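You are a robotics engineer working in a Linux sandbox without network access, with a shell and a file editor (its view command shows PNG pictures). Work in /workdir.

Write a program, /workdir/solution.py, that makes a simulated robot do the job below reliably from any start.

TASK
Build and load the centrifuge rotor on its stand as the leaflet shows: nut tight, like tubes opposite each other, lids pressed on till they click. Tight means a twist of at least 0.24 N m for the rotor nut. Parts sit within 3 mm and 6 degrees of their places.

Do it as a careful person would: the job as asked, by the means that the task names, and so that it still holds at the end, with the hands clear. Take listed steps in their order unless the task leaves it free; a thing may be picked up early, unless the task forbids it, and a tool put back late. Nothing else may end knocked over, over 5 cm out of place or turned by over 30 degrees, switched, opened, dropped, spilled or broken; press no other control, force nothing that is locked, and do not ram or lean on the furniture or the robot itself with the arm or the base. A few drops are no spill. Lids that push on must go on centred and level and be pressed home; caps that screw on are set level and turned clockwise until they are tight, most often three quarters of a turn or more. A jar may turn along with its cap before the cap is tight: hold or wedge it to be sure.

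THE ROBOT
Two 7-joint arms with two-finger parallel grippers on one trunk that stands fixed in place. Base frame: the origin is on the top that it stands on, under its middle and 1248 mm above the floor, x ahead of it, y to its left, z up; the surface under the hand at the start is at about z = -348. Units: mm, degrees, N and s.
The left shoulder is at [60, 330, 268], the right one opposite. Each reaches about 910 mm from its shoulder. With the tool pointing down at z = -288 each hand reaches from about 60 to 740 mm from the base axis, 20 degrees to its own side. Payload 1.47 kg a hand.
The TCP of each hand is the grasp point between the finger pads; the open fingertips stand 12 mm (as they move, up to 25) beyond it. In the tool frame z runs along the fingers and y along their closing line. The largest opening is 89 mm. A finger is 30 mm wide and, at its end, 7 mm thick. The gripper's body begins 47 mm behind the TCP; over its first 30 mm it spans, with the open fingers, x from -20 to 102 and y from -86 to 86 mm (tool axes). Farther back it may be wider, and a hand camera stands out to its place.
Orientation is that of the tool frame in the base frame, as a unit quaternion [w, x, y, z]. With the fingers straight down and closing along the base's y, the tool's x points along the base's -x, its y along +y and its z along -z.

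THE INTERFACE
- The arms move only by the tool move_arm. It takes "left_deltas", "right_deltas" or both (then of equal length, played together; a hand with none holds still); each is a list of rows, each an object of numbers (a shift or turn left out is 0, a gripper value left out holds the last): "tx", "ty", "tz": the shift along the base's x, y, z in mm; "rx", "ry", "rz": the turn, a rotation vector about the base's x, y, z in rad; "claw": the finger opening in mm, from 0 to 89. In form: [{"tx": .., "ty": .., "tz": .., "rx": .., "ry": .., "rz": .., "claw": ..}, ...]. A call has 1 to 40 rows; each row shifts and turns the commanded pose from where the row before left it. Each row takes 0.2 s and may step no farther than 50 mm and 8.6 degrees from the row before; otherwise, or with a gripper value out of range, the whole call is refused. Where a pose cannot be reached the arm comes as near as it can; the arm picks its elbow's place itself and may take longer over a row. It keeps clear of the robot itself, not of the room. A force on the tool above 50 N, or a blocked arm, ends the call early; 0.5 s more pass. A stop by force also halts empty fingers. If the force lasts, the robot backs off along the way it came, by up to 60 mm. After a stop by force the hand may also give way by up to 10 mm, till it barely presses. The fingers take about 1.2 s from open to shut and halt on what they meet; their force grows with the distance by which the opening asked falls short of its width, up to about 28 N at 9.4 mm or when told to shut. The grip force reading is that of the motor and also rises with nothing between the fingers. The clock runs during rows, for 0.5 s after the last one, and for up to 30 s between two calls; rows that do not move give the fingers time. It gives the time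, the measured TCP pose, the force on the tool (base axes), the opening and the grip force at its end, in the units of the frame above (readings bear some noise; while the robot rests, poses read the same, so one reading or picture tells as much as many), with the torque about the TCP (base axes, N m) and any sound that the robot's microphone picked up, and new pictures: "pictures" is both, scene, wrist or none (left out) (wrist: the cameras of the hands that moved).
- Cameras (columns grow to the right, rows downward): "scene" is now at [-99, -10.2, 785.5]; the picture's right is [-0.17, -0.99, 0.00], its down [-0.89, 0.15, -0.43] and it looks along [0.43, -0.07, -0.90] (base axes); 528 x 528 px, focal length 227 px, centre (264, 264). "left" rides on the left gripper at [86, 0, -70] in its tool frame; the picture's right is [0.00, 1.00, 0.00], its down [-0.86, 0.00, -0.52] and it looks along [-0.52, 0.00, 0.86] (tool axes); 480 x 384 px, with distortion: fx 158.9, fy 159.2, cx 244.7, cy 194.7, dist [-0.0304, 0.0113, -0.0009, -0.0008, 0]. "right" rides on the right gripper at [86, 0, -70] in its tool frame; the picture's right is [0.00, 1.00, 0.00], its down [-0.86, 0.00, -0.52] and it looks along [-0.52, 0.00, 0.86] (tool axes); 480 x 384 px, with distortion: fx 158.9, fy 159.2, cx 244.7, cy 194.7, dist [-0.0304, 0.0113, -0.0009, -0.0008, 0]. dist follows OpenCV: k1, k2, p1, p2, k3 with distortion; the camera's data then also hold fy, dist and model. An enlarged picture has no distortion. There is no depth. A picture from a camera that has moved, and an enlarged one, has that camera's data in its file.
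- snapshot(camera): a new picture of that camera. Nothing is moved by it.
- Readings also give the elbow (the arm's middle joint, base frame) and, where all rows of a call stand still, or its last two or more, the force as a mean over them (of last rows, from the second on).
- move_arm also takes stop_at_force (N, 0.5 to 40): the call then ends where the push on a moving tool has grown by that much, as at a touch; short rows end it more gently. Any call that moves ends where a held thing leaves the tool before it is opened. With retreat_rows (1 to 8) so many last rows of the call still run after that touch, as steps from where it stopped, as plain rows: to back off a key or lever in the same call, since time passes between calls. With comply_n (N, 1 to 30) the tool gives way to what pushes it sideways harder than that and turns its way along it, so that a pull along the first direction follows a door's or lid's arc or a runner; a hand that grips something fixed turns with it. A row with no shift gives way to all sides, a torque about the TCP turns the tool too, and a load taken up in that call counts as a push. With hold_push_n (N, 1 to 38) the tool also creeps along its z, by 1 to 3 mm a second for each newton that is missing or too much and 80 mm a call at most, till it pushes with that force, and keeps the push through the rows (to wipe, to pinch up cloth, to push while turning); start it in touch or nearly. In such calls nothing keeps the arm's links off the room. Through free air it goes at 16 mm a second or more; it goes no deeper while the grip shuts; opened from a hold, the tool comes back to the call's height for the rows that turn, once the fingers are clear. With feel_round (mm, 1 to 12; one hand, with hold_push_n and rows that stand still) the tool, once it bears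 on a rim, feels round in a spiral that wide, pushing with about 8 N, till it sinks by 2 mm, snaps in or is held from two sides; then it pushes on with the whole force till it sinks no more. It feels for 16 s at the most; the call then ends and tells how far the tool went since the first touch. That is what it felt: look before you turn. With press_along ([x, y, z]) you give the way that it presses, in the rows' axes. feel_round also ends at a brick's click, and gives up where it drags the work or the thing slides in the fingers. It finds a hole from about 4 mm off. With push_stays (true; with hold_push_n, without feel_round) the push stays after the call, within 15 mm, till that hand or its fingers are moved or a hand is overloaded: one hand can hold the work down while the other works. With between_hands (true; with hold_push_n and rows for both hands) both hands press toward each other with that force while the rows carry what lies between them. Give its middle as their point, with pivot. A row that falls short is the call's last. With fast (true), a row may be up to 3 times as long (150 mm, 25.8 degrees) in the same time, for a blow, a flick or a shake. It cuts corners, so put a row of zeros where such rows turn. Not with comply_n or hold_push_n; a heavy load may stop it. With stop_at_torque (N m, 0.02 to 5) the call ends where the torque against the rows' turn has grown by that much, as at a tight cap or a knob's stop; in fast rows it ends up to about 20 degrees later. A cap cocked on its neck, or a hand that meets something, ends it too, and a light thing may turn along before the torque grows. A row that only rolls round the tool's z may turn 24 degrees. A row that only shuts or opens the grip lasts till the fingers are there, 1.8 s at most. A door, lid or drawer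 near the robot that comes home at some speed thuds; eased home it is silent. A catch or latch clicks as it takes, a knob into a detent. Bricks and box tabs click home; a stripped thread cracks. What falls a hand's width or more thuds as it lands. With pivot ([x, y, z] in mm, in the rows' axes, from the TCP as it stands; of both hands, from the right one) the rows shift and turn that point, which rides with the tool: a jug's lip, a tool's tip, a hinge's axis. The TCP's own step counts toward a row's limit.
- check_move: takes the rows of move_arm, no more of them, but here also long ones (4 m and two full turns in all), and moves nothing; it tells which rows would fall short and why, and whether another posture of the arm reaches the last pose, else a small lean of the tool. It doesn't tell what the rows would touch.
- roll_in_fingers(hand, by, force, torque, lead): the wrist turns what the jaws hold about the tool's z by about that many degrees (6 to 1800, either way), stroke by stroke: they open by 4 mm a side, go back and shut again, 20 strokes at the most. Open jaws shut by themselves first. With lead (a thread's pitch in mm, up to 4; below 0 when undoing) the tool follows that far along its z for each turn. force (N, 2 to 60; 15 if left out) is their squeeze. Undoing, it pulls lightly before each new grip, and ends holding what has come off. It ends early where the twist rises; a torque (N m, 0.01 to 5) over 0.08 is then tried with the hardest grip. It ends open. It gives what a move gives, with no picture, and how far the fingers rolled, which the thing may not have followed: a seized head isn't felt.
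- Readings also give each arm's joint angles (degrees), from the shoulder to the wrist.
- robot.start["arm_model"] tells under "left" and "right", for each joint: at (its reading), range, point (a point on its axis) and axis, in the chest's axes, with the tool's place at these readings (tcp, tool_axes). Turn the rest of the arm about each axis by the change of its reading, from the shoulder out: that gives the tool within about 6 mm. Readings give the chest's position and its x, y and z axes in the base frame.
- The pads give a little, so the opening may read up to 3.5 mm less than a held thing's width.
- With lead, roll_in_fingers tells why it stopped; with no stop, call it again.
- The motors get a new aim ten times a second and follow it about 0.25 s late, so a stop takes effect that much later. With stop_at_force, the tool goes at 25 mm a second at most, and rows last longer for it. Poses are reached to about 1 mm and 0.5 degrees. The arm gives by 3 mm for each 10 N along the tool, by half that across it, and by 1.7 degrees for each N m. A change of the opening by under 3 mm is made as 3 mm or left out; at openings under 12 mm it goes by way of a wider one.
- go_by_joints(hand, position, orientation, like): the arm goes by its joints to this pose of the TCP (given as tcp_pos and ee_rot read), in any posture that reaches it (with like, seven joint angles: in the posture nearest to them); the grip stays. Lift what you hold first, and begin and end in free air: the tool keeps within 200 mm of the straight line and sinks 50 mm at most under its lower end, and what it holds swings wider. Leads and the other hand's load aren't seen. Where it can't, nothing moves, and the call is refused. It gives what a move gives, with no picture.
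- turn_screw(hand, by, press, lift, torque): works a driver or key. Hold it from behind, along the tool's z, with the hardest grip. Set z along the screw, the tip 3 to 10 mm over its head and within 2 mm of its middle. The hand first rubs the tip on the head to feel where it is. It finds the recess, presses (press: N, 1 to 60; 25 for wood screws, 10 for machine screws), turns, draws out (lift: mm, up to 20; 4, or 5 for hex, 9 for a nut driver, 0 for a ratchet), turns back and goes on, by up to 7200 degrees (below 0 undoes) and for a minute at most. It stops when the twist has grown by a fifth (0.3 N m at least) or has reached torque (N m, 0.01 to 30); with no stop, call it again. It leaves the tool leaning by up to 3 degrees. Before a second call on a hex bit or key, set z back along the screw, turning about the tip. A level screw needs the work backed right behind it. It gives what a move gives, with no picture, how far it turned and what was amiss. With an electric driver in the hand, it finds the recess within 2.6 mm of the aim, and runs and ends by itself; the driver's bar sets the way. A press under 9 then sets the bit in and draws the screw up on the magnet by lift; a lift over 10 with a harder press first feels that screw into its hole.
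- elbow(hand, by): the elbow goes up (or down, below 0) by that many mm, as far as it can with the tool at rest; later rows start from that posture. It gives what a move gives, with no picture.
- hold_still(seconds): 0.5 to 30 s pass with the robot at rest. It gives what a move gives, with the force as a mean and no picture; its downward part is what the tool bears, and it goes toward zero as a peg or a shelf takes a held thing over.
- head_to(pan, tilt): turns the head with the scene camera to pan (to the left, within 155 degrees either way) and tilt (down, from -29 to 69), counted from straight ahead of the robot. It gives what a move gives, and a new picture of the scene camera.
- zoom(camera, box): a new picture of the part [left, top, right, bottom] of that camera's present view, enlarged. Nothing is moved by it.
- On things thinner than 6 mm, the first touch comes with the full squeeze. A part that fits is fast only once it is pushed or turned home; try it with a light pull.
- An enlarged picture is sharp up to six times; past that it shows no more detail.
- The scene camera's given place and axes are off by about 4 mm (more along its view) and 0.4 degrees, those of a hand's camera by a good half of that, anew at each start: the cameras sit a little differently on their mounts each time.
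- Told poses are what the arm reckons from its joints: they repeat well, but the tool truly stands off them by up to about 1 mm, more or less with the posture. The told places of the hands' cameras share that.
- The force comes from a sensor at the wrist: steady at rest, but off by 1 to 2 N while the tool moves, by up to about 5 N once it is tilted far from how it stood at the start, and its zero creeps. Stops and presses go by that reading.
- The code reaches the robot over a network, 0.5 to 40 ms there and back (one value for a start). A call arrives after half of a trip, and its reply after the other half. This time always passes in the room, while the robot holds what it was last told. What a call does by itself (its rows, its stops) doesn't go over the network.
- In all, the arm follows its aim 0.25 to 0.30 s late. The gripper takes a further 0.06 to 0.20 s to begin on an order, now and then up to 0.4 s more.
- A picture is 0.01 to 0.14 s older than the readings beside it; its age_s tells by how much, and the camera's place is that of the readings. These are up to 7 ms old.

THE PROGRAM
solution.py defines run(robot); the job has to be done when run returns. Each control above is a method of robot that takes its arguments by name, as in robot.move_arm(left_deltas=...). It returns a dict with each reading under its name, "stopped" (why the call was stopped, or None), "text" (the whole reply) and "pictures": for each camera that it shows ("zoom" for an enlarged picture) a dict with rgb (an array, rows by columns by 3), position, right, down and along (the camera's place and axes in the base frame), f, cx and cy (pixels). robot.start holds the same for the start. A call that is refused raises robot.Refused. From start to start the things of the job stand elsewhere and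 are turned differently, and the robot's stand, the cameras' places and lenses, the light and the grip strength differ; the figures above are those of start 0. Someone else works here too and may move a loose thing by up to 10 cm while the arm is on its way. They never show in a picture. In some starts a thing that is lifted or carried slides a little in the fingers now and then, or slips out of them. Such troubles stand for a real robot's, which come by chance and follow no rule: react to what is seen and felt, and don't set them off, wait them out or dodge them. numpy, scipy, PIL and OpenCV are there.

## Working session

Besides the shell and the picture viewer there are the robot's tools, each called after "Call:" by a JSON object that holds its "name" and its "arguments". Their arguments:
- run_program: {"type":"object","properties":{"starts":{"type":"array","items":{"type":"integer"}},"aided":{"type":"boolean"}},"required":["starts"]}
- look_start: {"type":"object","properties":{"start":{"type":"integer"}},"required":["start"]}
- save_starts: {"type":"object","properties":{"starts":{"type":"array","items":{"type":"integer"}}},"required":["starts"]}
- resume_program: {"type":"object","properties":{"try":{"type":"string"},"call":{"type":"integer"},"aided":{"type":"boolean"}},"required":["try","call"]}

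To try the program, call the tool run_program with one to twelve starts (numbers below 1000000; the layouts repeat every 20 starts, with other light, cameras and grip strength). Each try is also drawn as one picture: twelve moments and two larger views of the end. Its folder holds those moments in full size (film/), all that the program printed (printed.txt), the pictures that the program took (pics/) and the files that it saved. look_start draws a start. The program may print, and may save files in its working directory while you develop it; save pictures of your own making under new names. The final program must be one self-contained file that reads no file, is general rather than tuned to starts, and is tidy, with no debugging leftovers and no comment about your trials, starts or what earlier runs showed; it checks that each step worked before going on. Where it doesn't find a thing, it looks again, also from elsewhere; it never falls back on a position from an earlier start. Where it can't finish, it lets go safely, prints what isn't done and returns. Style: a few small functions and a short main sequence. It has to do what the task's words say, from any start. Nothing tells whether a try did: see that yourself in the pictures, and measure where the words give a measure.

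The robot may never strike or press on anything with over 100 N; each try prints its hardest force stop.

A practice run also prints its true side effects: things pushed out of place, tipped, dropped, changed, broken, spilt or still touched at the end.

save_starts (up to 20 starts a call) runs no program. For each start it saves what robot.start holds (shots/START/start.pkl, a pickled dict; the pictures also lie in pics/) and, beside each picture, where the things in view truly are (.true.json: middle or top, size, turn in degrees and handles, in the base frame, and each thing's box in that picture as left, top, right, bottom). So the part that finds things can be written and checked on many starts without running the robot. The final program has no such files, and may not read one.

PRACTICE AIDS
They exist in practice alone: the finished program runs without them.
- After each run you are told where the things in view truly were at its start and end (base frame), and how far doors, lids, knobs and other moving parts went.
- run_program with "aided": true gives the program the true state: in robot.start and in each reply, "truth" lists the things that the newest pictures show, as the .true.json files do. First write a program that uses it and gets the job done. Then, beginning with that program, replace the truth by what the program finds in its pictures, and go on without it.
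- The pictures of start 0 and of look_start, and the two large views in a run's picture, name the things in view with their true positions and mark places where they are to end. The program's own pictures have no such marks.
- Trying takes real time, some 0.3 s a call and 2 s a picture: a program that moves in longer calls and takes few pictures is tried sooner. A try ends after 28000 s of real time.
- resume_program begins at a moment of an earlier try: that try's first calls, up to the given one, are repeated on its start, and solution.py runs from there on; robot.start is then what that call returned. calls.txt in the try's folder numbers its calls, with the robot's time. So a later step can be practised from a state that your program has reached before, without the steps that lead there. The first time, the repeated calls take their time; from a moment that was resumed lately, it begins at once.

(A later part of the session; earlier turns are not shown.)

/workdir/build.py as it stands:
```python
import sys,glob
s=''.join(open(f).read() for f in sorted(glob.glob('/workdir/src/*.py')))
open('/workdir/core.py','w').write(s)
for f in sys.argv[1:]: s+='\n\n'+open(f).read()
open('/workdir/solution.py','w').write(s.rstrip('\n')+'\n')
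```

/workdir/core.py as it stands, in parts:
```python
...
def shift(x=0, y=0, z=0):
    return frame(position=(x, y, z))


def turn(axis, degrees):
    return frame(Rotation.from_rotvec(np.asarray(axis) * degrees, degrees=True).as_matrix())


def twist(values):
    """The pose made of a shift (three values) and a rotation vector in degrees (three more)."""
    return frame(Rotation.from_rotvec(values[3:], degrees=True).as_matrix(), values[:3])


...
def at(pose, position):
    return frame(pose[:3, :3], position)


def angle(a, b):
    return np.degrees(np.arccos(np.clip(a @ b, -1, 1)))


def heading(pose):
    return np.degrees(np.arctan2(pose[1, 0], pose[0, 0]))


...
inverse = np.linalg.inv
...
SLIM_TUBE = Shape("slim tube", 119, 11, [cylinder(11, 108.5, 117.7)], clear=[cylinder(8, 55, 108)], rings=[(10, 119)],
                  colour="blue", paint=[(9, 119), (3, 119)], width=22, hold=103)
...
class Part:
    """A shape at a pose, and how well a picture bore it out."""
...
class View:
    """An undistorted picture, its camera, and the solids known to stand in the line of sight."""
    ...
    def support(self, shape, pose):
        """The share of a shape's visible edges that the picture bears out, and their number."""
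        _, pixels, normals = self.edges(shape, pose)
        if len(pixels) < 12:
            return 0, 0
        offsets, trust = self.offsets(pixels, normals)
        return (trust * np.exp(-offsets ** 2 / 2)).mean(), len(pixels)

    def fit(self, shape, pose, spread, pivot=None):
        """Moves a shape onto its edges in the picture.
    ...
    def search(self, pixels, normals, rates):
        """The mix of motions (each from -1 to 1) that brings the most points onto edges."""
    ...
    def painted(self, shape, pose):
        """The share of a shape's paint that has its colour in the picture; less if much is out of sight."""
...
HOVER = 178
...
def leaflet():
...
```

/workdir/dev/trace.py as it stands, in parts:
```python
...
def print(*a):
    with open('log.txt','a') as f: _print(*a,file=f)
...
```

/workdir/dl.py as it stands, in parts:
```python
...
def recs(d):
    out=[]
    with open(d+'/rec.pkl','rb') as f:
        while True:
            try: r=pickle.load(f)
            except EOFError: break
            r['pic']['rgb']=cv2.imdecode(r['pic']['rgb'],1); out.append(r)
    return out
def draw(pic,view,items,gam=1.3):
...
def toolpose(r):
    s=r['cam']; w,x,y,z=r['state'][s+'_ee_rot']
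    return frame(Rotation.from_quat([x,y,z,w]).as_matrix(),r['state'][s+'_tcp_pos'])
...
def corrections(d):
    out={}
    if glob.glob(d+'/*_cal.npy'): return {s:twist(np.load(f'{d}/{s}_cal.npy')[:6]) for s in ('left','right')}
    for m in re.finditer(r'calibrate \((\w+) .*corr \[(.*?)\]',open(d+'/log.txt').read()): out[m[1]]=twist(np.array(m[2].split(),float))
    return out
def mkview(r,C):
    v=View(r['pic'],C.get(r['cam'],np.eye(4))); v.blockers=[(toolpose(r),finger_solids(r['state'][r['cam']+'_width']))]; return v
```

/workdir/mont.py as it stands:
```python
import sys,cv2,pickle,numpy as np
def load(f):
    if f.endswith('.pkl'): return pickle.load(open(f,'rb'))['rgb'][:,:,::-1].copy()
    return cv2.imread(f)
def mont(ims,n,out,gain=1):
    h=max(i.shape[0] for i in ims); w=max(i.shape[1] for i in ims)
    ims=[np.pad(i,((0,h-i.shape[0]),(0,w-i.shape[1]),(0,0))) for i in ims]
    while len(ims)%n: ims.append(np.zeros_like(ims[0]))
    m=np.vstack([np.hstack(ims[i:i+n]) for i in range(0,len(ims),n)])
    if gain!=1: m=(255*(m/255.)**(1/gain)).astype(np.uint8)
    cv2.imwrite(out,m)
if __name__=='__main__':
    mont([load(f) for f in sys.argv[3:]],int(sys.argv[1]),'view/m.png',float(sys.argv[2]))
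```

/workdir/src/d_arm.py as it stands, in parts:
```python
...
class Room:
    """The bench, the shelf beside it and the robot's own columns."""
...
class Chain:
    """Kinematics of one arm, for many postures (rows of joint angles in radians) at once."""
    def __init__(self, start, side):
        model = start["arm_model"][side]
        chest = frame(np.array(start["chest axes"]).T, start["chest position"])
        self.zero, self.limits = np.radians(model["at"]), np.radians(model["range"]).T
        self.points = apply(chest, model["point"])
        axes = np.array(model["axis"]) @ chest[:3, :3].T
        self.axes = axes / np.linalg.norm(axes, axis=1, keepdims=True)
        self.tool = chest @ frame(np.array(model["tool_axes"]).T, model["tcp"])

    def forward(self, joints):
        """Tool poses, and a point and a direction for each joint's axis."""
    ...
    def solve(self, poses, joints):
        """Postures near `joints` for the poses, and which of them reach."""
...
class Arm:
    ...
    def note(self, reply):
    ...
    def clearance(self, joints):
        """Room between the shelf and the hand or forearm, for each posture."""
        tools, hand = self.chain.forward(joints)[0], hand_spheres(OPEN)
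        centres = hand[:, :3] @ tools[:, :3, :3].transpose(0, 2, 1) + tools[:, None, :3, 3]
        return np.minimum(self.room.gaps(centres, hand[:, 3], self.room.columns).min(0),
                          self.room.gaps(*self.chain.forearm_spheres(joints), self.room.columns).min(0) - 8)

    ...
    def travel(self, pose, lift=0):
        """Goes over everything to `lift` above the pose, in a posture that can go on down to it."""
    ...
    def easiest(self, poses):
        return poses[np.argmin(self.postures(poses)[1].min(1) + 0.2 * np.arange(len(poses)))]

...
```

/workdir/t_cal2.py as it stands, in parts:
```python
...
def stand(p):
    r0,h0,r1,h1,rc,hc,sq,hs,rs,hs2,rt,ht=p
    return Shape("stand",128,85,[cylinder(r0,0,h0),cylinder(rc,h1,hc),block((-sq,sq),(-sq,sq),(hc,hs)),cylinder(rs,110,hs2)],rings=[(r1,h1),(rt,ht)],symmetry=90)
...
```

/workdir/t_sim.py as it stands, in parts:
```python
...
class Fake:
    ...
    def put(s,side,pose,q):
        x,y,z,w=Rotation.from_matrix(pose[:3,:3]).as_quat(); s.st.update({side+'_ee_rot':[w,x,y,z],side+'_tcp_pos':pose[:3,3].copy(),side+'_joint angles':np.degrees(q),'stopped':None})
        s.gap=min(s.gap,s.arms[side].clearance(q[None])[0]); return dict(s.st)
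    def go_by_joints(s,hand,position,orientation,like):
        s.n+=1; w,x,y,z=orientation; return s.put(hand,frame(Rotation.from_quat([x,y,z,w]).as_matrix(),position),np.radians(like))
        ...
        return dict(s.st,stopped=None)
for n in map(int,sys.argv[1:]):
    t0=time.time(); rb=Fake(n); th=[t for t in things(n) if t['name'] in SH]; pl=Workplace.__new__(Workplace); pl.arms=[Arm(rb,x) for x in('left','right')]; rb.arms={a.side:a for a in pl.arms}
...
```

View /workdir/view/m.png

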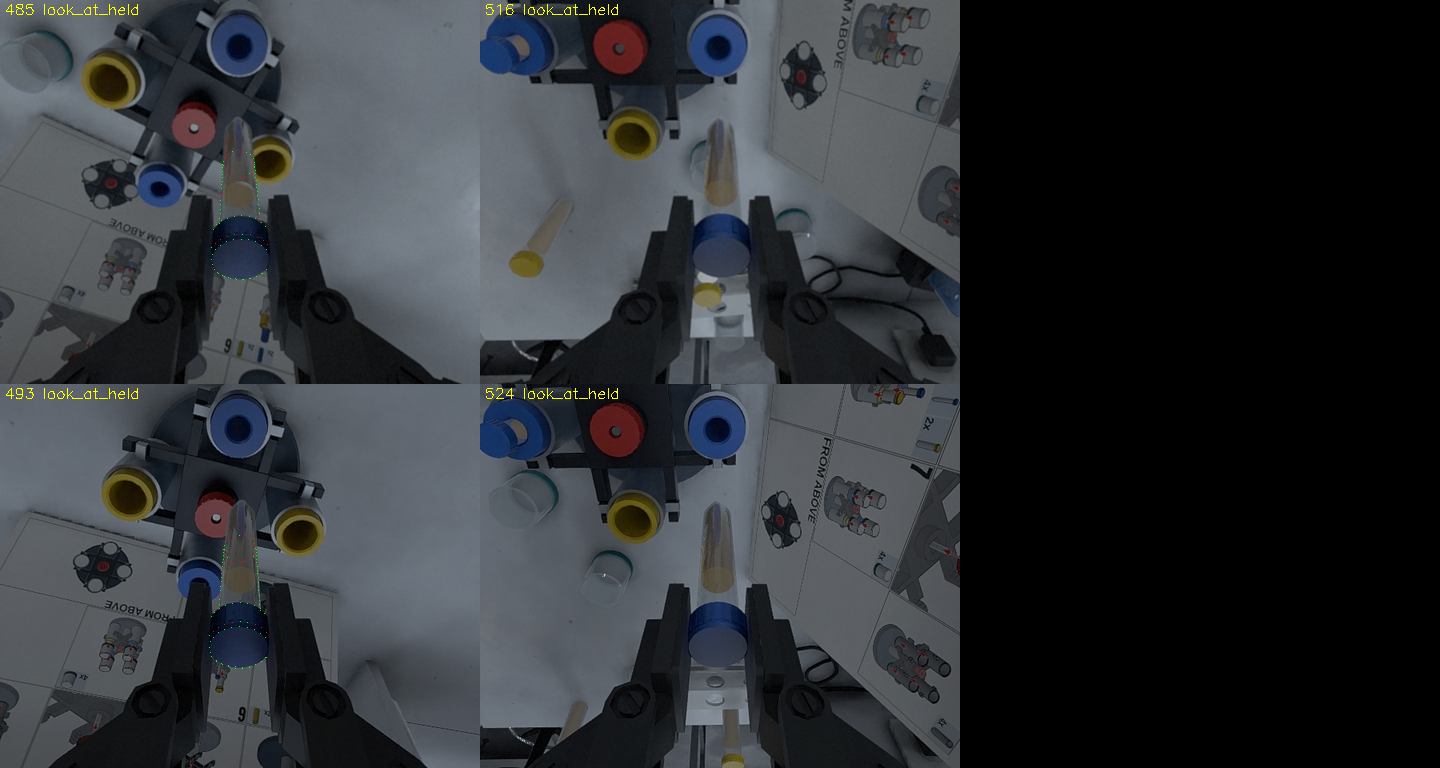

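```bash
cd /workdir && cat > /tmp/t.py <<'E'
from dl import *
for d,n in (('runs/015_start4',516),('runs/015_start5',524),('runs/015_start4',485)):
    R=recs(d); C=corrections(d); r=[r for r in R if r['n']==n][0]; v=mkview(r,C)
    P=v.fit(SLIM_TUBE,toolpose(r)@shift(z=127.7)@turn(X,180),(2.5,2.5,2,.3,.7,0))
    print(v.support(SLIM_TUBE,P),v.painted(SLIM_TUBE,P))
E
PYTHONPATH=. python3 /tmp/t.py; for s in 015_start6 015_start8 015_start19 014_start9 014_start14 014_start16; do f=runs/$s/log.txt; [ -f $f ] || f=runs/$s/printed.txt; echo $s; grep -B2 -A1 refused $f | cut -c1-250 | head -14; done
```

```text
015_start6
== step 5 bucket at call 295
#314 fetch ( [bucket]) -> right <bucket [  34.99    0.     93.95   61.63 -148.89  -10.49] r0.00> w47.5 q[-15.  58.  18. 153.  68. -25. -85.]
#318 refused go_by_joints it found no way there; nothing moved
#318 refused go_by_joints it found no way there; nothing moved
#318 !! the right arm finds no way to [ 540.  -33. -218.]
015_start8
== step 1 nut at call 161
#179 fetch ( [nut]) -> right <nut [   6.      0.     30.09 -170.75  -45.21   14.72] r0.00> w34.0 q[  51.   67.   -7.  134.  139.   15. -123.]
#183 refused go_by_joints it found no way there; nothing moved
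#183 refused go_by_joints it found no way there; nothing moved
#183 refused go_by_joints it found no way there; nothing moved
#183 refused go_by_joints it found no way there; nothing moved
#183 !! the right arm finds no way to [ 483.   17. -205.]
015_start19
== step 1 nut at call 160
#179 fetch ( [nut]) -> right <nut [   0.      0.     28.72 -166.18   68.88   -0.  ] r0.00> w33.6 q[ 52.  75. -27. 136. -45. -38. 127.]
#180 refused go_by_joints it found no way there; nothing moved
#182 refused go_by_joints it found no way there; nothing moved
#182 !! the right arm finds no way to [ 495.   85. -207.]
014_start9
== step 7 slim adapter at call 405
#423 fetch ( [slim adapter]) -> left <slim adapter [  19.6     0.    111.11 -170.7   -45.78   14.91] r0.00> w38.8 q[ 20.  48.   6. 145. 151.   8. -98.]
#426 refused go_by_joints it found no way there; nothing moved
#426 refused go_by_joints it found no way there; nothing moved
#427 refused go_by_joints it found no way there; nothing moved
#435 look_at_held (left) -> None <slim adapter [  20.24    0.24  111.2  -170.6   -45.74   15.  ] r0.00>
014_start14
== step 7 slim adapter at call 374
#392 fetch ( [slim adapter]) -> left <slim adapter [ 39.59   0.   107.45 172.9  -22.85 -31.  ] r0.00> w39.5 q[   4.   50.  -14.  149. -101.   -3.   78.]
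#396 refused go_by_joints it found no way there; nothing moved
#398 refused go_by_joints it found no way there; nothing moved
#398 refused go_by_joints it found no way there; nothing moved
#408 look_at_held (left) -> None <slim adapter [ 43.8   -0.13 108.24 172.45 -22.8  -32.83] r0.00>
--
== step 9 wide adapter at call 452
#472 fetch ( [wide adapter]) -> left <wide adapter [  -0.07    0.    110.46  109.63 -142.76    0.36] r0.00> w40.0 q[ -34.   49.   17.  147. -139.   20.   14.]
#474 refused go_by_joints it found no way there; nothing moved
#474 refused go_by_joints it found no way there; nothing moved
#480 look_at_held (left) -> None <wide adapter [  -1.52    0.04  110.9  -109.53  142.62   -0.51] r0.00>
014_start16
== step 5 bucket at call 300
#320 fetch ( [bucket]) -> right <bucket [  33.9     0.     95.55   21.03 -159.06   -3.56] r0.00> w46.7 q[-44.  73.  40. 156.  52. -36. -11.]
#326 refused go_by_joints it found no way there; nothing moved
#333 look_at_held (right) -> None <bucket [  33.21    0.89   95.09   23.42 -158.79   -4.06] r0.00>Traceback (most recent call last):
  File "/tmp/t.py", line 1, in <module>
    from dl import *
  File "/workdir/dl.py", line 1, in <module>
    import pickle, numpy as np, cv2, glob
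ModuleNotFoundError: No module named 'cv2'
```

```bash
cd /workdir && cat > t.py <<'E'
from dl import *
for d,n in (('runs/015_start4',516),('runs/015_start5',524),('runs/015_start4',485)):
    R=recs(d); C=corrections(d); r=[r for r in R if r['n']==n][0]; v=mkview(r,C)
    P=v.fit(SLIM_TUBE,toolpose(r)@shift(z=127.7)@turn(X,180),(2.5,2.5,2,.3,.7,0))
    print(v.support(SLIM_TUBE,P),v.painted(SLIM_TUBE,P))
E
python3 t.py; sed -n '312,320p' runs/015_start6/state.txt; sed -n '177,185p' runs/015_start8/state.txt; sed -n '177,185p' runs/015_start19/state.txt; tail -8 runs/015_start19/calls.txt | cut -c1-400; ls runs/015_start19
```

```text
(np.float64(0.5204904495091083), 100) 0.19474419951438904
(np.float64(0.6011362291358671), 103) 0.12459909170866013
(np.float64(0.541762332690962), 105) 0.5965502858161926
312 move_arm fetch 552.0 [379.1, 500.1, 30.4] 88.9 0.1 [0.3, 0.1, -0.7] [190.4, -384.0, -248.0] 64.1 0.1 [-0.3, -0.4, 0.3]
313 move_arm fetch 553.6 [379.0, 500.1, 30.4] 88.9 0.0 [0.3, 0.1, -0.7] [190.3, -384.4, -247.9] 47.5 27.5 [0.2, -0.7, 0.4]
314 move_arm fetch 555.8 [379.0, 500.1, 30.4] 88.9 0.0 [0.4, 0.1, -0.7] [190.2, -384.3, -177.2] 47.5 27.4 [-0.5, -1.0, -1.1]
315 go_by_joints  557.2 [379.0, 500.2, 30.4] 88.9 0.0 [0.4, 0.0, -0.8] [189.8, -384.1, -115.9] 47.5 27.4 [-0.1, -1.0, -1.0]
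316 go_by_joints  558.5 [379.1, 500.1, 30.4] 88.9 0.0 [0.3, 0.0, -0.8] [250.0, -384.2, -77.1] 47.5 27.1 [-0.4, -1.5, -0.7]
317 go_by_joints  559.5 [379.0, 500.2, 30.4] 88.9 0.0 [0.4, 0.0, -0.6] [309.9, -384.3, -38.0] 47.5 27.1 [-0.7, -1.3, -1.1]
318 go_by_joints  561.4 [379.0, 500.2, 30.4] 88.9 0.2 [0.4, 0.1, -0.7] [498.3, -374.3, -31.5] 47.5 27.7 [0.4, 0.9, -1.0]
177 move_arm fetch 209.1 [382.4, 499.8, 31.3] 88.7 0.1 [-0.3, -0.2, 0.3] [201.4, -274.7, -317.4] 50.0 0.0 [0.3, 0.3, 0.1]
178 move_arm fetch 210.7 [382.4, 499.8, 31.3] 88.7 0.0 [-0.2, -0.2, 0.2] [201.6, -274.7, -317.3] 34.0 27.8 [0.2, 0.4, 0.4]
179 move_arm fetch 213.0 [382.4, 499.8, 31.3] 88.7 0.0 [-0.2, 0.0, 0.1] [201.8, -274.9, -246.7] 34.0 27.9 [0.4, 0.3, -0.2]
180 go_by_joints  214.9 [382.4, 499.8, 31.4] 88.7 0.1 [-0.3, -0.2, 0.3] [202.1, -274.4, -179.6] 34.0 27.8 [0.1, 0.4, -0.2]
181 go_by_joints  216.0 [382.5, 499.7, 31.3] 88.7 0.1 [-0.3, -0.1, 0.2] [238.3, -275.5, -132.3] 34.0 28.1 [0.1, 0.2, 0.1]
182 go_by_joints  217.5 [382.5, 499.7, 31.3] 88.7 0.1 [-0.4, -0.1, 0.2] [276.2, -275.1, -85.0] 34.0 27.8 [0.3, 0.4, 0.0]
183 go_by_joints  218.6 [382.4, 499.7, 31.3] 88.7 0.1 [-0.2, 0.0, 0.2] [313.4, -275.0, -38.2] 34.0 27.6 [0.3, 0.5, 0.1]
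177 move_arm fetch 222.0 [431.7, 501.1, 31.5] 88.8 0.0 [0.3, 0.2, -0.1] [303.4, -214.6, -319.1] 49.9 0.1 [0.1, 0.3, 0.0]
178 move_arm fetch 223.5 [431.7, 501.1, 31.5] 88.8 0.0 [0.1, 0.2, -0.1] [302.9, -214.9, -319.0] 33.6 27.7 [0.1, -0.2, 0.6]
179 move_arm fetch 225.7 [431.7, 501.1, 31.5] 88.8 0.0 [0.1, 0.1, -0.2] [303.5, -214.5, -248.5] 33.6 27.5 [0.1, 0.0, -0.2]
180 go_by_joints  226.7 [431.7, 501.0, 31.5] 88.8 0.0 [0.2, 0.2, -0.1] [303.7, -215.1, -180.4] 33.6 27.8 [0.2, -0.3, -0.1]
181 go_by_joints  228.3 [431.8, 501.0, 31.6] 88.8 0.0 [0.4, 0.3, 0.1] [333.3, -214.6, -109.1] 33.6 28.2 [0.2, 0.0, -0.2]
182 go_by_joints  229.7 [431.6, 501.2, 31.5] 88.8 0.1 [0.4, 0.3, 0.0] [362.0, -215.0, -37.2] 33.6 28.2 [0.2, -0.1, -0.4]
175 219.7 s zoom
176 220.5 s move_arm
177 222.0 s move_arm
178 223.5 s move_arm
179 225.7 s move_arm
180 226.7 s go_by_joints
181 228.3 s go_by_joints
182 229.7 s go_by_joints
calls.txt
film
film.png
log.txt
pics
printed.txt
rec.pkl
solution.py
state.txt
state0.pkl
state1.pkl
```

```bash
cd /workdir && cat > t_ref.py <<'E'
from dl import *
import sys
np.set_printoptions(suppress=True,precision=0,linewidth=200)
src=open('t_sim.py').read().split('for n in map')[0]; exec(src)
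def case(d,n,i,q,pos,hold,goalp):
    st=pickle.load(open(f'{d}/state{i}.pkl','rb')); rb=Fake(n); rb.start=st['start']; rb.st=dict(rb.start); rb.ch={x:Chain(rb.start,x) for x in('left','right')}
    a=Arm(rb,'right'); rb.arms={'right':a}; a.room=Room(**st['room']); a.stand=st['arms'][1][1]
    q=np.radians(q); P=at(a.chain.forward(q[None])[0][0],pos); q=a.chain.solve(P,[q])[0][0]; a.note(rb.put('right',P,q))
    step=leaflet()[i]; step.seat=st['seats'][i]; a.held=Part(step.shape,twist(np.array(hold)))
    seat=a.stand@step.seat; tools=[seat@turn(Z,y)@inverse(a.held.pose) for y in range(0,360,step.shape.symmetry or 15)]; tool=a.easiest(tools); back=-35*np.cross(tool[:3,1],-Z)
    g=rb.go_by_joints
    def gg(hand,position,orientation,like):
        r=g(hand,position,orientation,like); q=np.radians(like); T,pts,_=a.chain.forward(q[None]); print('  ',np.array(position),np.array(like),'yaw %.0f tilt %.0f gap %.0f'%(heading(T[0]),angle(T[0,:3,2],-Z),a.clearance(q[None])[0]),'elbow',pts[0,3],'wrist',pts[0,5]); return r
    rb.go_by_joints=gg; print(d)
    a.travel(shift(*back[:2])@tool,HOVER-step.seat[2,3])
case('runs/015_start19',19,1,[52,75,-27,136,-45,-38,127],[303.5,-214.5,-248.5],[0,0,28.72,-166.18,68.88,0],None)
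case('runs/015_start8',8,1,[51,67,-7,134,139,15,-123],[201.8,-274.9,-246.7],[6,0,30.09,-170.75,-45.21,14.72],None)
case('runs/015_start6',6,5,[-15,58,18,153,68,-25,-85],[190.2,-384.3,-177.2],[34.99,0,93.95,61.63,-148.89,-10.49],None)
print(pickle.load(open('shots/6/start.pkl','rb'))['arm_model']['right']['range'])
E
python3 t_ref.py
```

```text
runs/015_start19
   [ 303. -215. -181.] [ 52.  60. -32. 146. -54. -34. 128.] yaw -44 tilt 0 gap 47 elbow [ 250. -127.  375.] wrist [ 296. -288.   66.]
   [ 332. -215. -109.] [ 36.  39. -25. 142. -96. -15. 156.] yaw -44 tilt 0 gap 83 elbow [ 253. -219.  466.] wrist [ 360. -284.  138.]
   [ 362. -215.  -38.] [  74.   58.  -68.  137. -100.  -52.  169.] yaw -42 tilt 0 gap 116 elbow [179. -96. 408.] wrist [ 408. -274.  209.]
   [ 559. -318.  -34.] [ 46.  47. -52. 131. -61. -23. 112.] yaw -37 tilt 28 gap 205 elbow [ 254. -187.  443.] wrist [ 433. -351.  190.]
   [ 574. -517.    2.] [ 19.  37. -36. 126. -23.   6.  55.] yaw -39 tilt 29 gap 213 elbow [ 268. -291.  477.] wrist [ 448. -431.  210.]
   [ 501. -572.   25.] [ -8.  27. -21. 121.  16.  35.  -2.] yaw -38 tilt 0 gap 219 elbow [ 230. -373.  508.] wrist [ 442. -523.  272.]
   [ 610. -257.   -5.] [ 18.  37. -11. 107.   9.  37.   0.] yaw 2 tilt 1 gap 253 elbow [ 269. -271.  471.] wrist [ 535. -254.  242.]
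   [495.  85. -38.] [45. 47. -2. 94.  2. 39.  2.] yaw 41 tilt 0 gap 242 elbow [ 238. -153.  428.] wrist [439.  34. 209.]
   [495.  85. -89.] [45. 54. -1. 92.  2. 34.  2.] yaw 41 tilt 0 gap 224 elbow [ 251. -141.  397.] wrist [439.  34. 157.]
   [ 495.   85. -141.] [45. 62. -1. 87.  2. 31.  2.] yaw 41 tilt 0 gap 200 elbow [ 262. -131.  360.] wrist [438.  34. 106.]
runs/015_start8
   [ 202. -275. -180.] [  48.   52.   -6.  145.  135.   11. -122.] yaw 30 tilt 10 gap 26 elbow [ 241. -138.  406.] wrist [ 242. -179.   57.]
   [ 239. -275. -132.] [  30.   41.    5.  148.  118.   -3. -114.] yaw 30 tilt 10 gap 63 elbow [ 258. -210.  456.] wrist [ 268. -180.  106.]
   [ 276. -275.  -85.] [  -9.   40.   37.  144.  116.  -26. -123.] yaw 30 tilt 10 gap 100 elbow [ 283. -333.  465.] wrist [ 317. -179.  151.]
   [ 312. -275.  -38.] [ -23.   40.   49.  137.  127.  -38. -139.] yaw 30 tilt 10 gap 138 elbow [ 273. -376.  471.] wrist [ 375. -184.  196.]
   [ 508. -124.  -32.] [  -4.   38.   37.  127.   81.  -12. -121.] yaw 62 tilt 24 gap 211 elbow [ 274. -314.  475.] wrist [ 400. -131.  202.]
   [498.  49.  13.] [  15.   36.   25.  118.   35.   14. -102.] yaw 105 tilt 28 gap 232 elbow [ 257. -256.  479.] wrist [413. -68. 227.]
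   [451.  65.  25.] [ 33.  33.  13. 108. -11.  40. -84.] yaw 136 tilt 0 gap 234 elbow [ 224. -208.  485.] wrist [405.   4. 272.]
   [457.  39. -25.] [ 49.  39.  -6. 107.   1.  38. -82.] yaw 127 tilt 5 gap 215 elbow [ 211. -164.  464.] wrist [404.   6. 226.]
   [483.  17. -38.] [ 65.  44. -24. 106.  12.  36. -81.] yaw 117 tilt 10 gap 188 elbow [ 180. -124.  446.] wrist [401.   9. 207.]
   [483.  17. -88.] [ 63.  51. -22. 104.  14.  31. -81.] yaw 117 tilt 10 gap 196 elbow [ 195. -109.  415.] wrist [401.  10. 156.]
   [ 483.   17. -139.] [ 61.  58. -19. 100.  15.  27. -81.] yaw 117 tilt 10 gap 204 elbow [209. -98. 380.] wrist [401.  10. 106.]
runs/015_start6
   [ 190. -384. -116.] [ -15.   45.   22.  154.  101.  -21. -114.] yaw 20 tilt 20 gap 28 elbow [ 298. -372.  443.] wrist [ 273. -279.  105.]
   [ 250. -384.  -77.] [ -31.   45.   36.  141.  121.  -38. -141.] yaw 20 tilt 20 gap 87 elbow [ 279. -428.  445.] wrist [ 365. -290.  134.]
   [ 309. -384.  -38.] [ -37.   46.   44.  129.  129.  -50. -153.] yaw 20 tilt 20 gap 147 elbow [ 271. -445.  443.] wrist [ 437. -300.  170.]
   [ 507. -398.  -43.] [ -21.   36.   27.  130.   87.  -22. -150.] yaw 59 tilt 18 gap 205 elbow [ 266. -383.  477.] wrist [ 437. -294.  183.]
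   [ 577. -295.    7.] [  -5.   26.   11.  131.   45.    5. -147.] yaw 108 tilt 22 gap 197 elbow [ 236. -334.  508.] wrist [ 441. -289.  226.]
   [ 515. -276.   40.] [  12.   16.   -5.  131.    2.   32. -143.] yaw 148 tilt 0 gap 190 elbow [ 191. -308.  534.] wrist [ 439. -282.  287.]
   [540. -33. -38.] [ 35.  42.   2. 105. -38.  36. -68.] yaw 136 tilt 20 gap 262 elbow [ 252. -195.  451.] wrist [451. -43. 204.]
   [540. -33. -70.] [ 36.  46.   1. 104. -39.  33. -66.] yaw 136 tilt 20 gap 269 elbow [ 262. -185.  432.] wrist [453. -44. 173.]
[[-175.0, 175.0], [-116.0, 118.0], [-175.0, 175.0], [-3.0, 181.0], [-175.0, 175.0], [-95.0, 178.0], [-175.0, 175.0]]
```

```bash
cd /workdir && cat > dev/exp1.py <<'E'
import pickle
np.set_printoptions(suppress=True,precision=0,linewidth=200)
def run(robot):
    now=robot.hold_still(seconds=0.5)
    st=pickle.load(open('/workdir/runs/015_start19/state1.pkl','rb')); robot.start=st['start']
    a=Arm(robot,'right'); a.note(now); a.room=Room(**st['room']); q0=a.joints.copy(); print('at',np.degrees(q0),a.pose[:3,3])
    def go(q,like=True,tag=''):
        pose=a.chain.forward(q[None])[0][0]; x,y,z,w=Rotation.from_matrix(pose[:3,:3]).as_quat().tolist()
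        k=dict(like=np.degrees(q).tolist()) if like else {}
        try: r=a.note(robot.go_by_joints(hand='right',position=pose[:3,3].tolist(),orientation=[w,x,y,z],**k)); print(tag,'ok ',np.degrees(q),'got',np.degrees(a.joints),'tilt %.0f'%angle(pose[:3,2],-Z),r['time']); return True
        except robot.Refused as e: print(tag,'REF',np.degrees(q),'from',np.degrees(a.joints),'tilt %.0f'%angle(pose[:3,2],-Z),pose[:3,3]); return False
    q1=np.radians([46,47,-52,131,-61,-23,112])
    for f in (1,1,0.9,0.75,0.5,0.25):
        if go(q0+f*(q1-q0),tag=f'f{f}'): go(q0,tag='back')
    for j in range(7):
        q=q0.copy(); q[j]=q1[j]
        if j in (4,5,6) and go(q,tag=f'j{j}'): go(q0,tag='back')
    for f in np.linspace(0,1,9)[1:]: go(q0+f*(q1-q0),tag=f's{f}')
    q2=np.radians([19,37,-36,126,-23,6,55]); q3=np.radians([-8,27,-21,121,16,35,-2])
    go(q2); go(q3); go(q2); go(q1)
E
python3 build.py dev/exp1.py
```

```text
(no output)
```

Call:
{"name": "resume_program", "arguments": {"try": "runs/015_start19", "call": 182}}

```text
start 19: the program ran to its end; ended at 264 s after 29 calls; force stops 0; side effects: sr nut is still touched; picture: runs/016_start19/film.png
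truly, at the start (base frame, mm): rotor stand middle [520.0, 108.0, -284.0], turned -4.0 degrees; rotor yoke middle [601.0, -125.0, -334.0], turned 85.0 degrees; rotor bucket middle [406.0, -89.0, -304.0], turned -98.0 degrees; wide bore adapter middle [492.0, 379.0, -300.0], turned 6.0 degrees; wide culture tube middle [498.0, 243.0, -290.0], turned -110.0 degrees; rotor bucket middle [395.0, -181.0, -304.0], turned -61.0 degrees; slim bore adapter middle [672.0, 246.0, -300.0], turned -111.0 degrees; slim culture tube middle [430.0, 505.0, -283.0], turned 99.0 degrees; rotor bucket middle [458.0, -378.0, -304.0], turned 159.0 degrees; wide bore adapter middle [263.0, 392.0, -300.0], turned -71.0 degrees; wide culture tube middle [515.0, 589.0, -290.0], turned -48.0 degrees; rotor bucket middle [631.0, -347.0, -304.0], turned 71.0 degrees; slim bore adapter middle [561.0, 380.0, -300.0], turned -159.0 degrees; slim culture tube middle [320.0, 488.0, -283.0], turned 99.0 degrees; rotor nut middle [301.0, -214.0, -338.0], turned -160.0 degrees; bucket lid middle [511.0, 312.0, -321.0], turned 179.0 degrees
truly, at the end (base frame, mm): rotor stand middle [520.0, 108.0, -284.0], turned -4.0 degrees; rotor yoke middle [520.0, 108.0, -250.0], turned 86.0 degrees; rotor bucket middle [406.0, -89.0, -304.0], turned -98.0 degrees; wide bore adapter middle [492.0, 379.0, -300.0], turned 6.0 degrees; wide culture tube middle [498.0, 243.0, -290.0], turned -110.0 degrees; rotor bucket middle [395.0, -181.0, -304.0], turned -61.0 degrees; slim bore adapter middle [672.0, 246.0, -300.0], turned -111.0 degrees; slim culture tube middle [430.0, 505.0, -283.0], turned 99.0 degrees; rotor bucket middle [458.0, -378.0, -304.0], turned 159.0 degrees; wide bore adapter middle [263.0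, 392.0, -300.0], turned -71.0 degrees; wide culture tube middle [515.0, 589.0, -290.0], turned -48.0 degrees; rotor bucket middle [631.0, -347.0, -304.0], turned 71.0 degrees; slim bore adapter middle [561.0, 380.0, -300.0], turned -159.0 degrees; slim culture tube middle [320.0, 488.0, -283.0], turned 99.0 degrees; rotor nut middle [571.0, -322.0, -48.0], turned -147.0 degrees; bucket lid middle [511.0, 312.0, -321.0], turned 179.0 degrees
  49. -56. 132. -71. -30. 127.] got [ 49.  45. -51. 134. -69. -26. 122.] tilt 23 233.9
back ok  [  72.   55.  -66.  137. -102.  -50.  170.] got [  71.   54.  -65.  136. -103.  -49.  172.] tilt 0 235.7
f0.5 ok  [ 59.  51. -59. 134. -81. -37. 141.] got [ 57.  49. -57. 134. -82. -34. 140.] tilt 17 237.1
back ok  [  72.   55.  -66.  137. -102.  -50.  170.] got [  71.   54.  -65.  136. -103.  -49.  171.] tilt 0 238.4
f0.25 ok  [ 66.  53. -63. 135. -91. -43. 156.] got [ 64.  51. -61. 135. -94. -41. 156.] tilt 9 239.4
back ok  [  72.   55.  -66.  137. -102.  -50.  170.] got [  71.   54.  -65.  136. -103.  -49.  171.] tilt 0 240.4
j4 ok  [ 72.  55. -66. 137. -61. -50. 170.] got [ 66.  45. -58. 139. -58. -41. 160.] tilt 31 242.2
back ok  [  72.   55.  -66.  137. -102.  -50.  170.] got [  72.   54.  -66.  137. -103.  -49.  171.] tilt 0 243.7
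j5 ok  [  72.   55.  -66.  137. -102.  -23.  170.] got [  73.   56.  -67.  136. -101.  -24.  170.] tilt 27 244.9
back ok  [  72.   55.  -66.  137. -102.  -50.  170.] got [  72.   54.  -65.  136. -103.  -49.  171.] tilt 0 246.2
j6 ok  [  72.   55.  -66.  137. -102.  -50.  112.] got [  71.   53.  -65.  136. -104.  -48.  114.] tilt 0 248.0
back ok  [  72.   55.  -66.  137. -102.  -50.  170.] got [  73.   58.  -68.  137. -100.  -53.  169.] tilt 0 249.8
s0.125 ok  [ 69.  54. -65. 136. -96. -47. 163.] got [ 69.  54. -65. 136. -97. -47. 163.] tilt 4 250.7
s0.25 ok  [ 66.  53. -63. 135. -91. -43. 156.] got [ 64.  52. -61. 135. -93. -42. 156.] tilt 9 251.7
s0.375 ok  [ 62.  52. -61. 134. -86. -40. 148.] got [ 60.  49. -58. 134. -89. -36. 149.] tilt 13 252.6
s0.5 ok  [ 59.  51. -59. 134. -81. -37. 141.] got [ 56.  47. -55. 135. -81. -32. 138.] tilt 17 253.5
s0.625 ok  [ 56.  50. -57. 133. -76. -33. 134.] got [ 52.  46. -53. 134. -76. -28. 131.] tilt 20 254.4
s0.75 ok  [ 53.  49. -56. 132. -71. -30. 127.] got [ 49.  45. -51. 133. -69. -26. 122.] tilt 23 255.3
s0.875 ok  [ 49.  48. -54. 132. -66. -26. 119.] got [ 46.  45. -50. 133. -63. -23. 114.] tilt 26 256.2
s1.0 ok  [ 46.  47. -52. 131. -61. -23. 112.] got [ 44.  45. -49. 132. -55. -21. 105.] tilt 28 257.1
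 ok  [ 19.  37. -36. 126. -23.   6.  55.] got [ 19.  37. -36. 126. -22.   6.  55.] tilt 29 258.9
 ok  [ -8.  27. -21. 121.  16.  35.  -2.] got [ -9.  27. -20. 121.  15.  35.  -1.] tilt 0 260.8
 ok  [ 19.  37. -36. 126. -23.   6.  55.] got [ 20.  37. -36. 126. -22.   6.  54.] tilt 29 262.6
 ok  [ 46.  47. -52. 131. -61. -23. 112.] got [ 44.  45. -49. 132. -58. -21. 108.] tilt 28 264.4
```

```bash
cd /workdir && head -8 runs/016_start19/printed.txt
```

```text
at [  72.   55.  -66.  137. -102.  -50.  170.] [ 362. -215.  -37.]
f1 REF [ 46.  47. -52. 131. -61. -23. 112.] from [  72.   55.  -66.  137. -102.  -50.  170.] tilt 28 [ 563. -319.  -30.]
f1 REF [ 46.  47. -52. 131. -61. -23. 112.] from [  72.   55.  -66.  137. -102.  -50.  170.] tilt 28 [ 563. -319.  -30.]
f0.9 ok  [ 49.  48. -53. 132. -65. -26. 118.] got [ 47.  46. -51. 133. -62. -24. 113.] tilt 27 232.9
back REF [  72.   55.  -66.  137. -102.  -50.  170.] from [ 47.  46. -51. 133. -62. -24. 113.] tilt 0 [ 362. -215.  -37.]
f0.75 ok  [ 53.  49. -56. 132. -71. -30. 127.] got [ 49.  45. -51. 134. -69. -26. 122.] tilt 23 233.9
back ok  [  72.   55.  -66.  137. -102.  -50.  170.] got [  71.   54.  -65.  136. -103.  -49.  172.] tilt 0 235.7
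f0.5 ok  [ 59.  51. -59. 134. -81. -37. 141.] got [ 57.  49. -57. 134. -82. -34. 140.] tilt 17 237.1
```

```bash
cd /workdir; for s in 7 11 15; do grep -n -B3 "DROP" runs/015_start$s/log.txt | cut -c1-220; done; cat > t.py <<'E'
from dl import *
for s in (7,11,15):
    R=recs(f'runs/015_start{s}'); print(s,[r['n'] for r in R if r['tag']=='drop'])
    seen=set()
    for r in R:
        for t in r['truth'] or []:
            if t.get('tilt',0)>5:
                k=(t['name'],tuple(t['centre']))
                if k not in seen and t['centre'][2]<-280: seen.add(k); print('  ',r['n'],{a:b for a,b in t.items() if a!='box'})
E
python3 t.py
```

```text
78-#358 fetch ( [bucket]) -> right <bucket [  -0.34    0.     97.2   127.21 -127.07   -0.26] r0.00> w48.1 q[-19.  50.   3. 144.  10. -14.  19.]
79-#361   go_by_joints: heard: thud | stopped (right hand): the held thing left the tool; the commanded pose is now the measured one
80-#361 !! the right arm was stopped on its way: stopped (right hand): the held thing left the tool; the commanded pose is now the measured one
81:DROP bucket [ 432.23 -169.64 -137.27    1.56    0.12  140.75]
--
100-== step 9 wide adapter at call 486
101-#500   move_arm: stopped in row 5 (right hand): the held thing left the tool; the commanded pose is now the measured one
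102-#500 !! the right hand was stopped: stopped in row 5 (right hand): the held thing left the tool; the commanded pose is now the measured one
103:DROP wide adapter [ 342.22  198.2  -313.65    0.04   -0.11   -0.  ]
110-== step 11 slim tube at call 568
111-#583   move_arm: stopped in row 6 (left hand): the held thing left the tool; the commanded pose is now the measured one
112-#583 !! the left hand was stopped: stopped in row 6 (left hand): the held thing left the tool; the commanded pose is now the measured one
113:DROP slim tube [ 264.51  353.95 -291.81    0.      0.     -0.  ]
31-#181 fetch ( [nut]) -> right <nut [  -0.55    0.     28.66 -173.81   46.78    0.18] r0.00> w33.9 q[-12.  64.   2. 124.  15.  -8.   5.]
32-#186   go_by_joints: heard: thud | stopped (right hand): the held thing left the tool; the commanded pose is now the measured one
33-#186 !! the right arm was stopped on its way: stopped (right hand): the held thing left the tool; the commanded pose is now the measured one
34:DROP nut [ 443.86 -114.37  -70.65   -0.68    1.01    1.53]
--
48-#290 fetch ( [bucket]) -> right <bucket [   0.46    0.     96.82 -127.37  127.08    0.23] r0.00> w48.0 q[-32.  51.   1. 151.   3. -21.  21.]
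49-#291   go_by_joints: heard: thud | stopped (right hand): the held thing left the tool; the commanded pose is now the measured one
50-#291 !! the right arm was stopped on its way: stopped (right hand): the held thing left the tool; the commanded pose is now the measured one
51:DROP bucket [ 301.18 -476.54 -210.12   -0.08   -0.08   35.36]
--
67-== step 7 slim adapter at call 389
68-#404   move_arm: stopped in row 8 (left hand): the held thing left the tool; the commanded pose is now the measured one
69-#404 !! the left hand was stopped: stopped in row 8 (left hand): the held thing left the tool; the commanded pose is now the measured one
70:DROP slim adapter [ 618.69  442.19 -282.56   -0.06    0.22    0.  ]
7 [367, 374, 382, 387, 508, 515, 522, 530]
   367 {'name': 'rotor bucket', 'centre': [460.0, -277.0, -324.0], 'size': [48.0, 72.0, 88.0], 'yaw': 176.0, 'tilt': 90, 'foot_top_z': [-358.0, -290.0]}
11 [592, 600, 610, 616]
15 [192, 200, 207, 215, 298, 304, 313, 319, 411, 417, 424, 429]
   298 {'name': 'rotor bucket', 'centre': [443.0, -478.0, -324.0], 'size': [48.0, 72.0, 88.0], 'yaw': -80.0, 'tilt': 90, 'foot_top_z': [-364.0, -284.0]}
   411 {'name': 'slim bore adapter', 'centre': [682.0, 367.0, -328.0], 'size': [40.0, 40.0, 96.0], 'yaw': -132.0, 'tilt': 90, 'foot_top_z': [-356.0, -300.0]}
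   411 {'name': 'wide culture tube', 'centre': [623.0, 290.0, -332.0], 'size': [34.0, 34.0, 115.0], 'yaw': -25.0, 'tilt': 89, 'foot_top_z': [-356.0, -309.0]}
```

```bash
cd /workdir && python3 show.py runs/015_start15 4 192-215 298-319 411-429 >/dev/null; python3 - <<'E'
from dl import *
R=recs('runs/015_start15'); C=corrections('runs/015_start15')
ims=[draw(r['pic'],mkview(r,C),[],1.6) for r in R if r['tag']=='drop']
mont(ims,4,'view/m.png')
E
```

```text
(no output)
```

View /workdir/view/m.png

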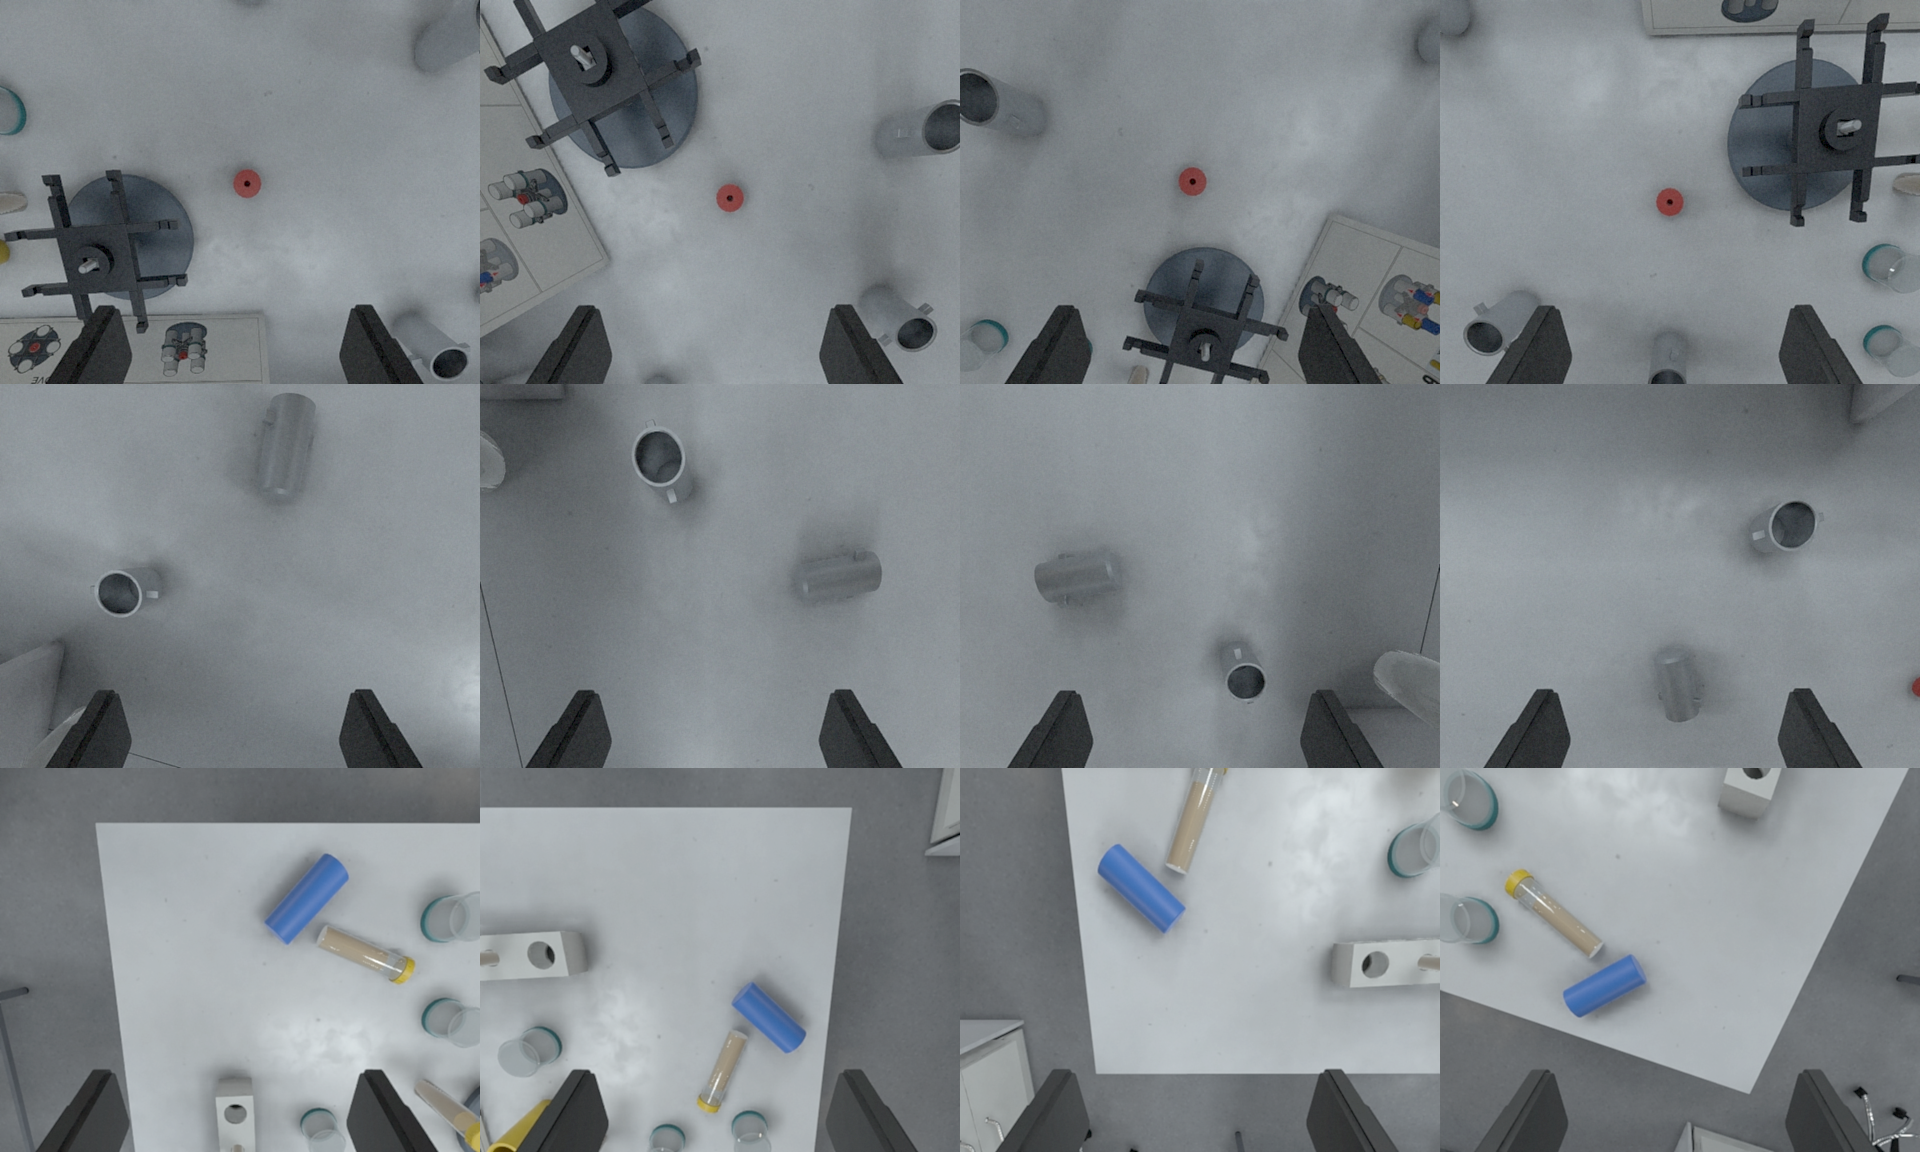

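```bash
cd /workdir
python3 - <<'E'
from dl import *
ims=[]
for s in (12,13,7):
    d=f'runs/015_start{s}'; R=recs(d); C=corrections(d)
    n=int(re.search(r'#(\d+) fetch \( \[nut',open(d+'/log.txt').read())[1])
    rs=[r for r in R if n-6<r['n']<n+12][:2]
    ims+=[draw(r['pic'],mkview(r,C),[],1.8) for r in rs]
mont(ims[:4],4,'view/m.png')
for s in (1,10):
    for r in recs(f'runs/015_start{s}'):
        print(s,r['n'],r['cam'],r['state'].get('time'),[(t['centre'],t['yaw']) for t in r['truth'] or [] if t['name']=='rotor stand'], r['state'].get(r['cam']+'_tcp_pos'))
E
grep -h "calibrate\|find_stand" runs/015_start{4,5,19}/log.txt | cut -c1-230
```

```text
1 1 scene None [([186.0, -1.0, 64.0], -83.0)] None
1 2 scene None [([186.0, -1.0, 64.0], -83.0)] None
1 3 scene None [([186.0, -1.0, 64.0], -83.0)] None
1 4 scene None [([186.0, -1.0, 64.0], -83.0)] None
1 5 scene None [([186.0, -1.0, 64.0], -83.0)] None
1 6 scene None [([186.0, -1.0, 64.0], -83.0)] None
1 19 left 21.2 [([186.0, -1.0, 64.0], -83.0)] [183.9, -78.2, 258.3]
1 26 left 28.1 [([273.0, -5.0, 64.0], -84.0)] [171.5, -7.8, 172.8]
1 33 left 35.1 [([273.0, -5.0, 64.0], -84.0)] [185.9, -26.9, 189.8]
1 40 left 41.3 [([273.0, -5.0, 64.0], -84.0)] [181.6, -26.8, 189.4]
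1 48 left 49.9 [([273.0, -5.0, 64.0], -84.0)] [220.1, 27.3, 170.7]
1 55 left 56.4 [([273.0, -5.0, 64.0], -84.0)] [178.2, 1.3, 212.1]
10 1 scene None [([390.0, -62.0, -284.0], 84.0)] None
10 10 left 12.9 [([390.0, -62.0, -284.0], 84.0)] [451.2, -117.6, -94.4]
10 16 left 18.2 [([444.0, -69.0, -284.0], 84.0)] [405.7, -63.5, -173.1]
10 23 left 24.9 [([444.0, -69.0, -284.0], 84.0)] [394.2, -85.1, -156.7]
10 30 left 30.5 [([444.0, -69.0, -284.0], 84.0)] [390.2, -85.3, -156.6]
10 37 left 37.6 [([444.0, -69.0, -284.0], 84.0)] [429.7, -32.0, -175.5]
10 45 left 44.9 [([444.0, -69.0, -284.0], 84.0)] [387.5, -58.4, -135.0]
#1 find_stand () -> ([ 384.94   43.27 -348.32    0.      0.     -0.  ] ) 
#45 calibrate (left [ 384.94   43.27 -348.32    0.      0.     -0.  ]) -> None corr [ 0.21  0.56 -1.14 -0.   -0.25  0.54] stand [ 381.25   45.81 -349.37    0.      0.     -1.46] edge 136.9
#92 calibrate (right [ 381.25   45.81 -349.37    0.      0.     -1.46]) -> None corr [ 0.34 -0.14 -1.19  0.15 -0.27  0.07] stand [ 381.75   47.67 -347.11    0.      0.     -0.98] edge 133.2
#1 find_stand () -> ([ 386.37   43.81 -344.25   -0.     -0.      0.  ] ) 
#46 calibrate (left [ 386.37   43.81 -344.25   -0.     -0.      0.  ]) -> None corr [ 1.01 -0.86  0.35 -0.13 -0.17  0.38] stand [ 384.76   33.79 -348.86   -0.     -0.     -0.33] edge 134.4
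#92 calibrate (right [ 384.76   33.79 -348.86   -0.     -0.     -0.33]) -> None corr [-1.57  0.13  2.51 -0.01  0.04 -0.17] stand [ 382.52   34.4  -347.92   -0.     -0.      0.29] edge 132.8
#1 find_stand () -> ([ 526.48  102.39 -346.75    0.     -0.      0.  ] ) 
#47 calibrate (left [ 526.48  102.39 -346.75    0.     -0.      0.  ]) -> None corr [ 1.84  1.28 -2.07 -0.21 -0.13 -0.01] stand [ 520.68  107.82 -348.02    0.     -0.     85.73] edge 186.5
#95 calibrate (right [ 520.68  107.82 -348.02    0.     -0.     85.73]) -> None corr [-1.11 -0.35  1.51  0.17  0.   -0.23] stand [ 521.71  107.48 -347.73    0.     -0.     85.54] edge 180.7
```

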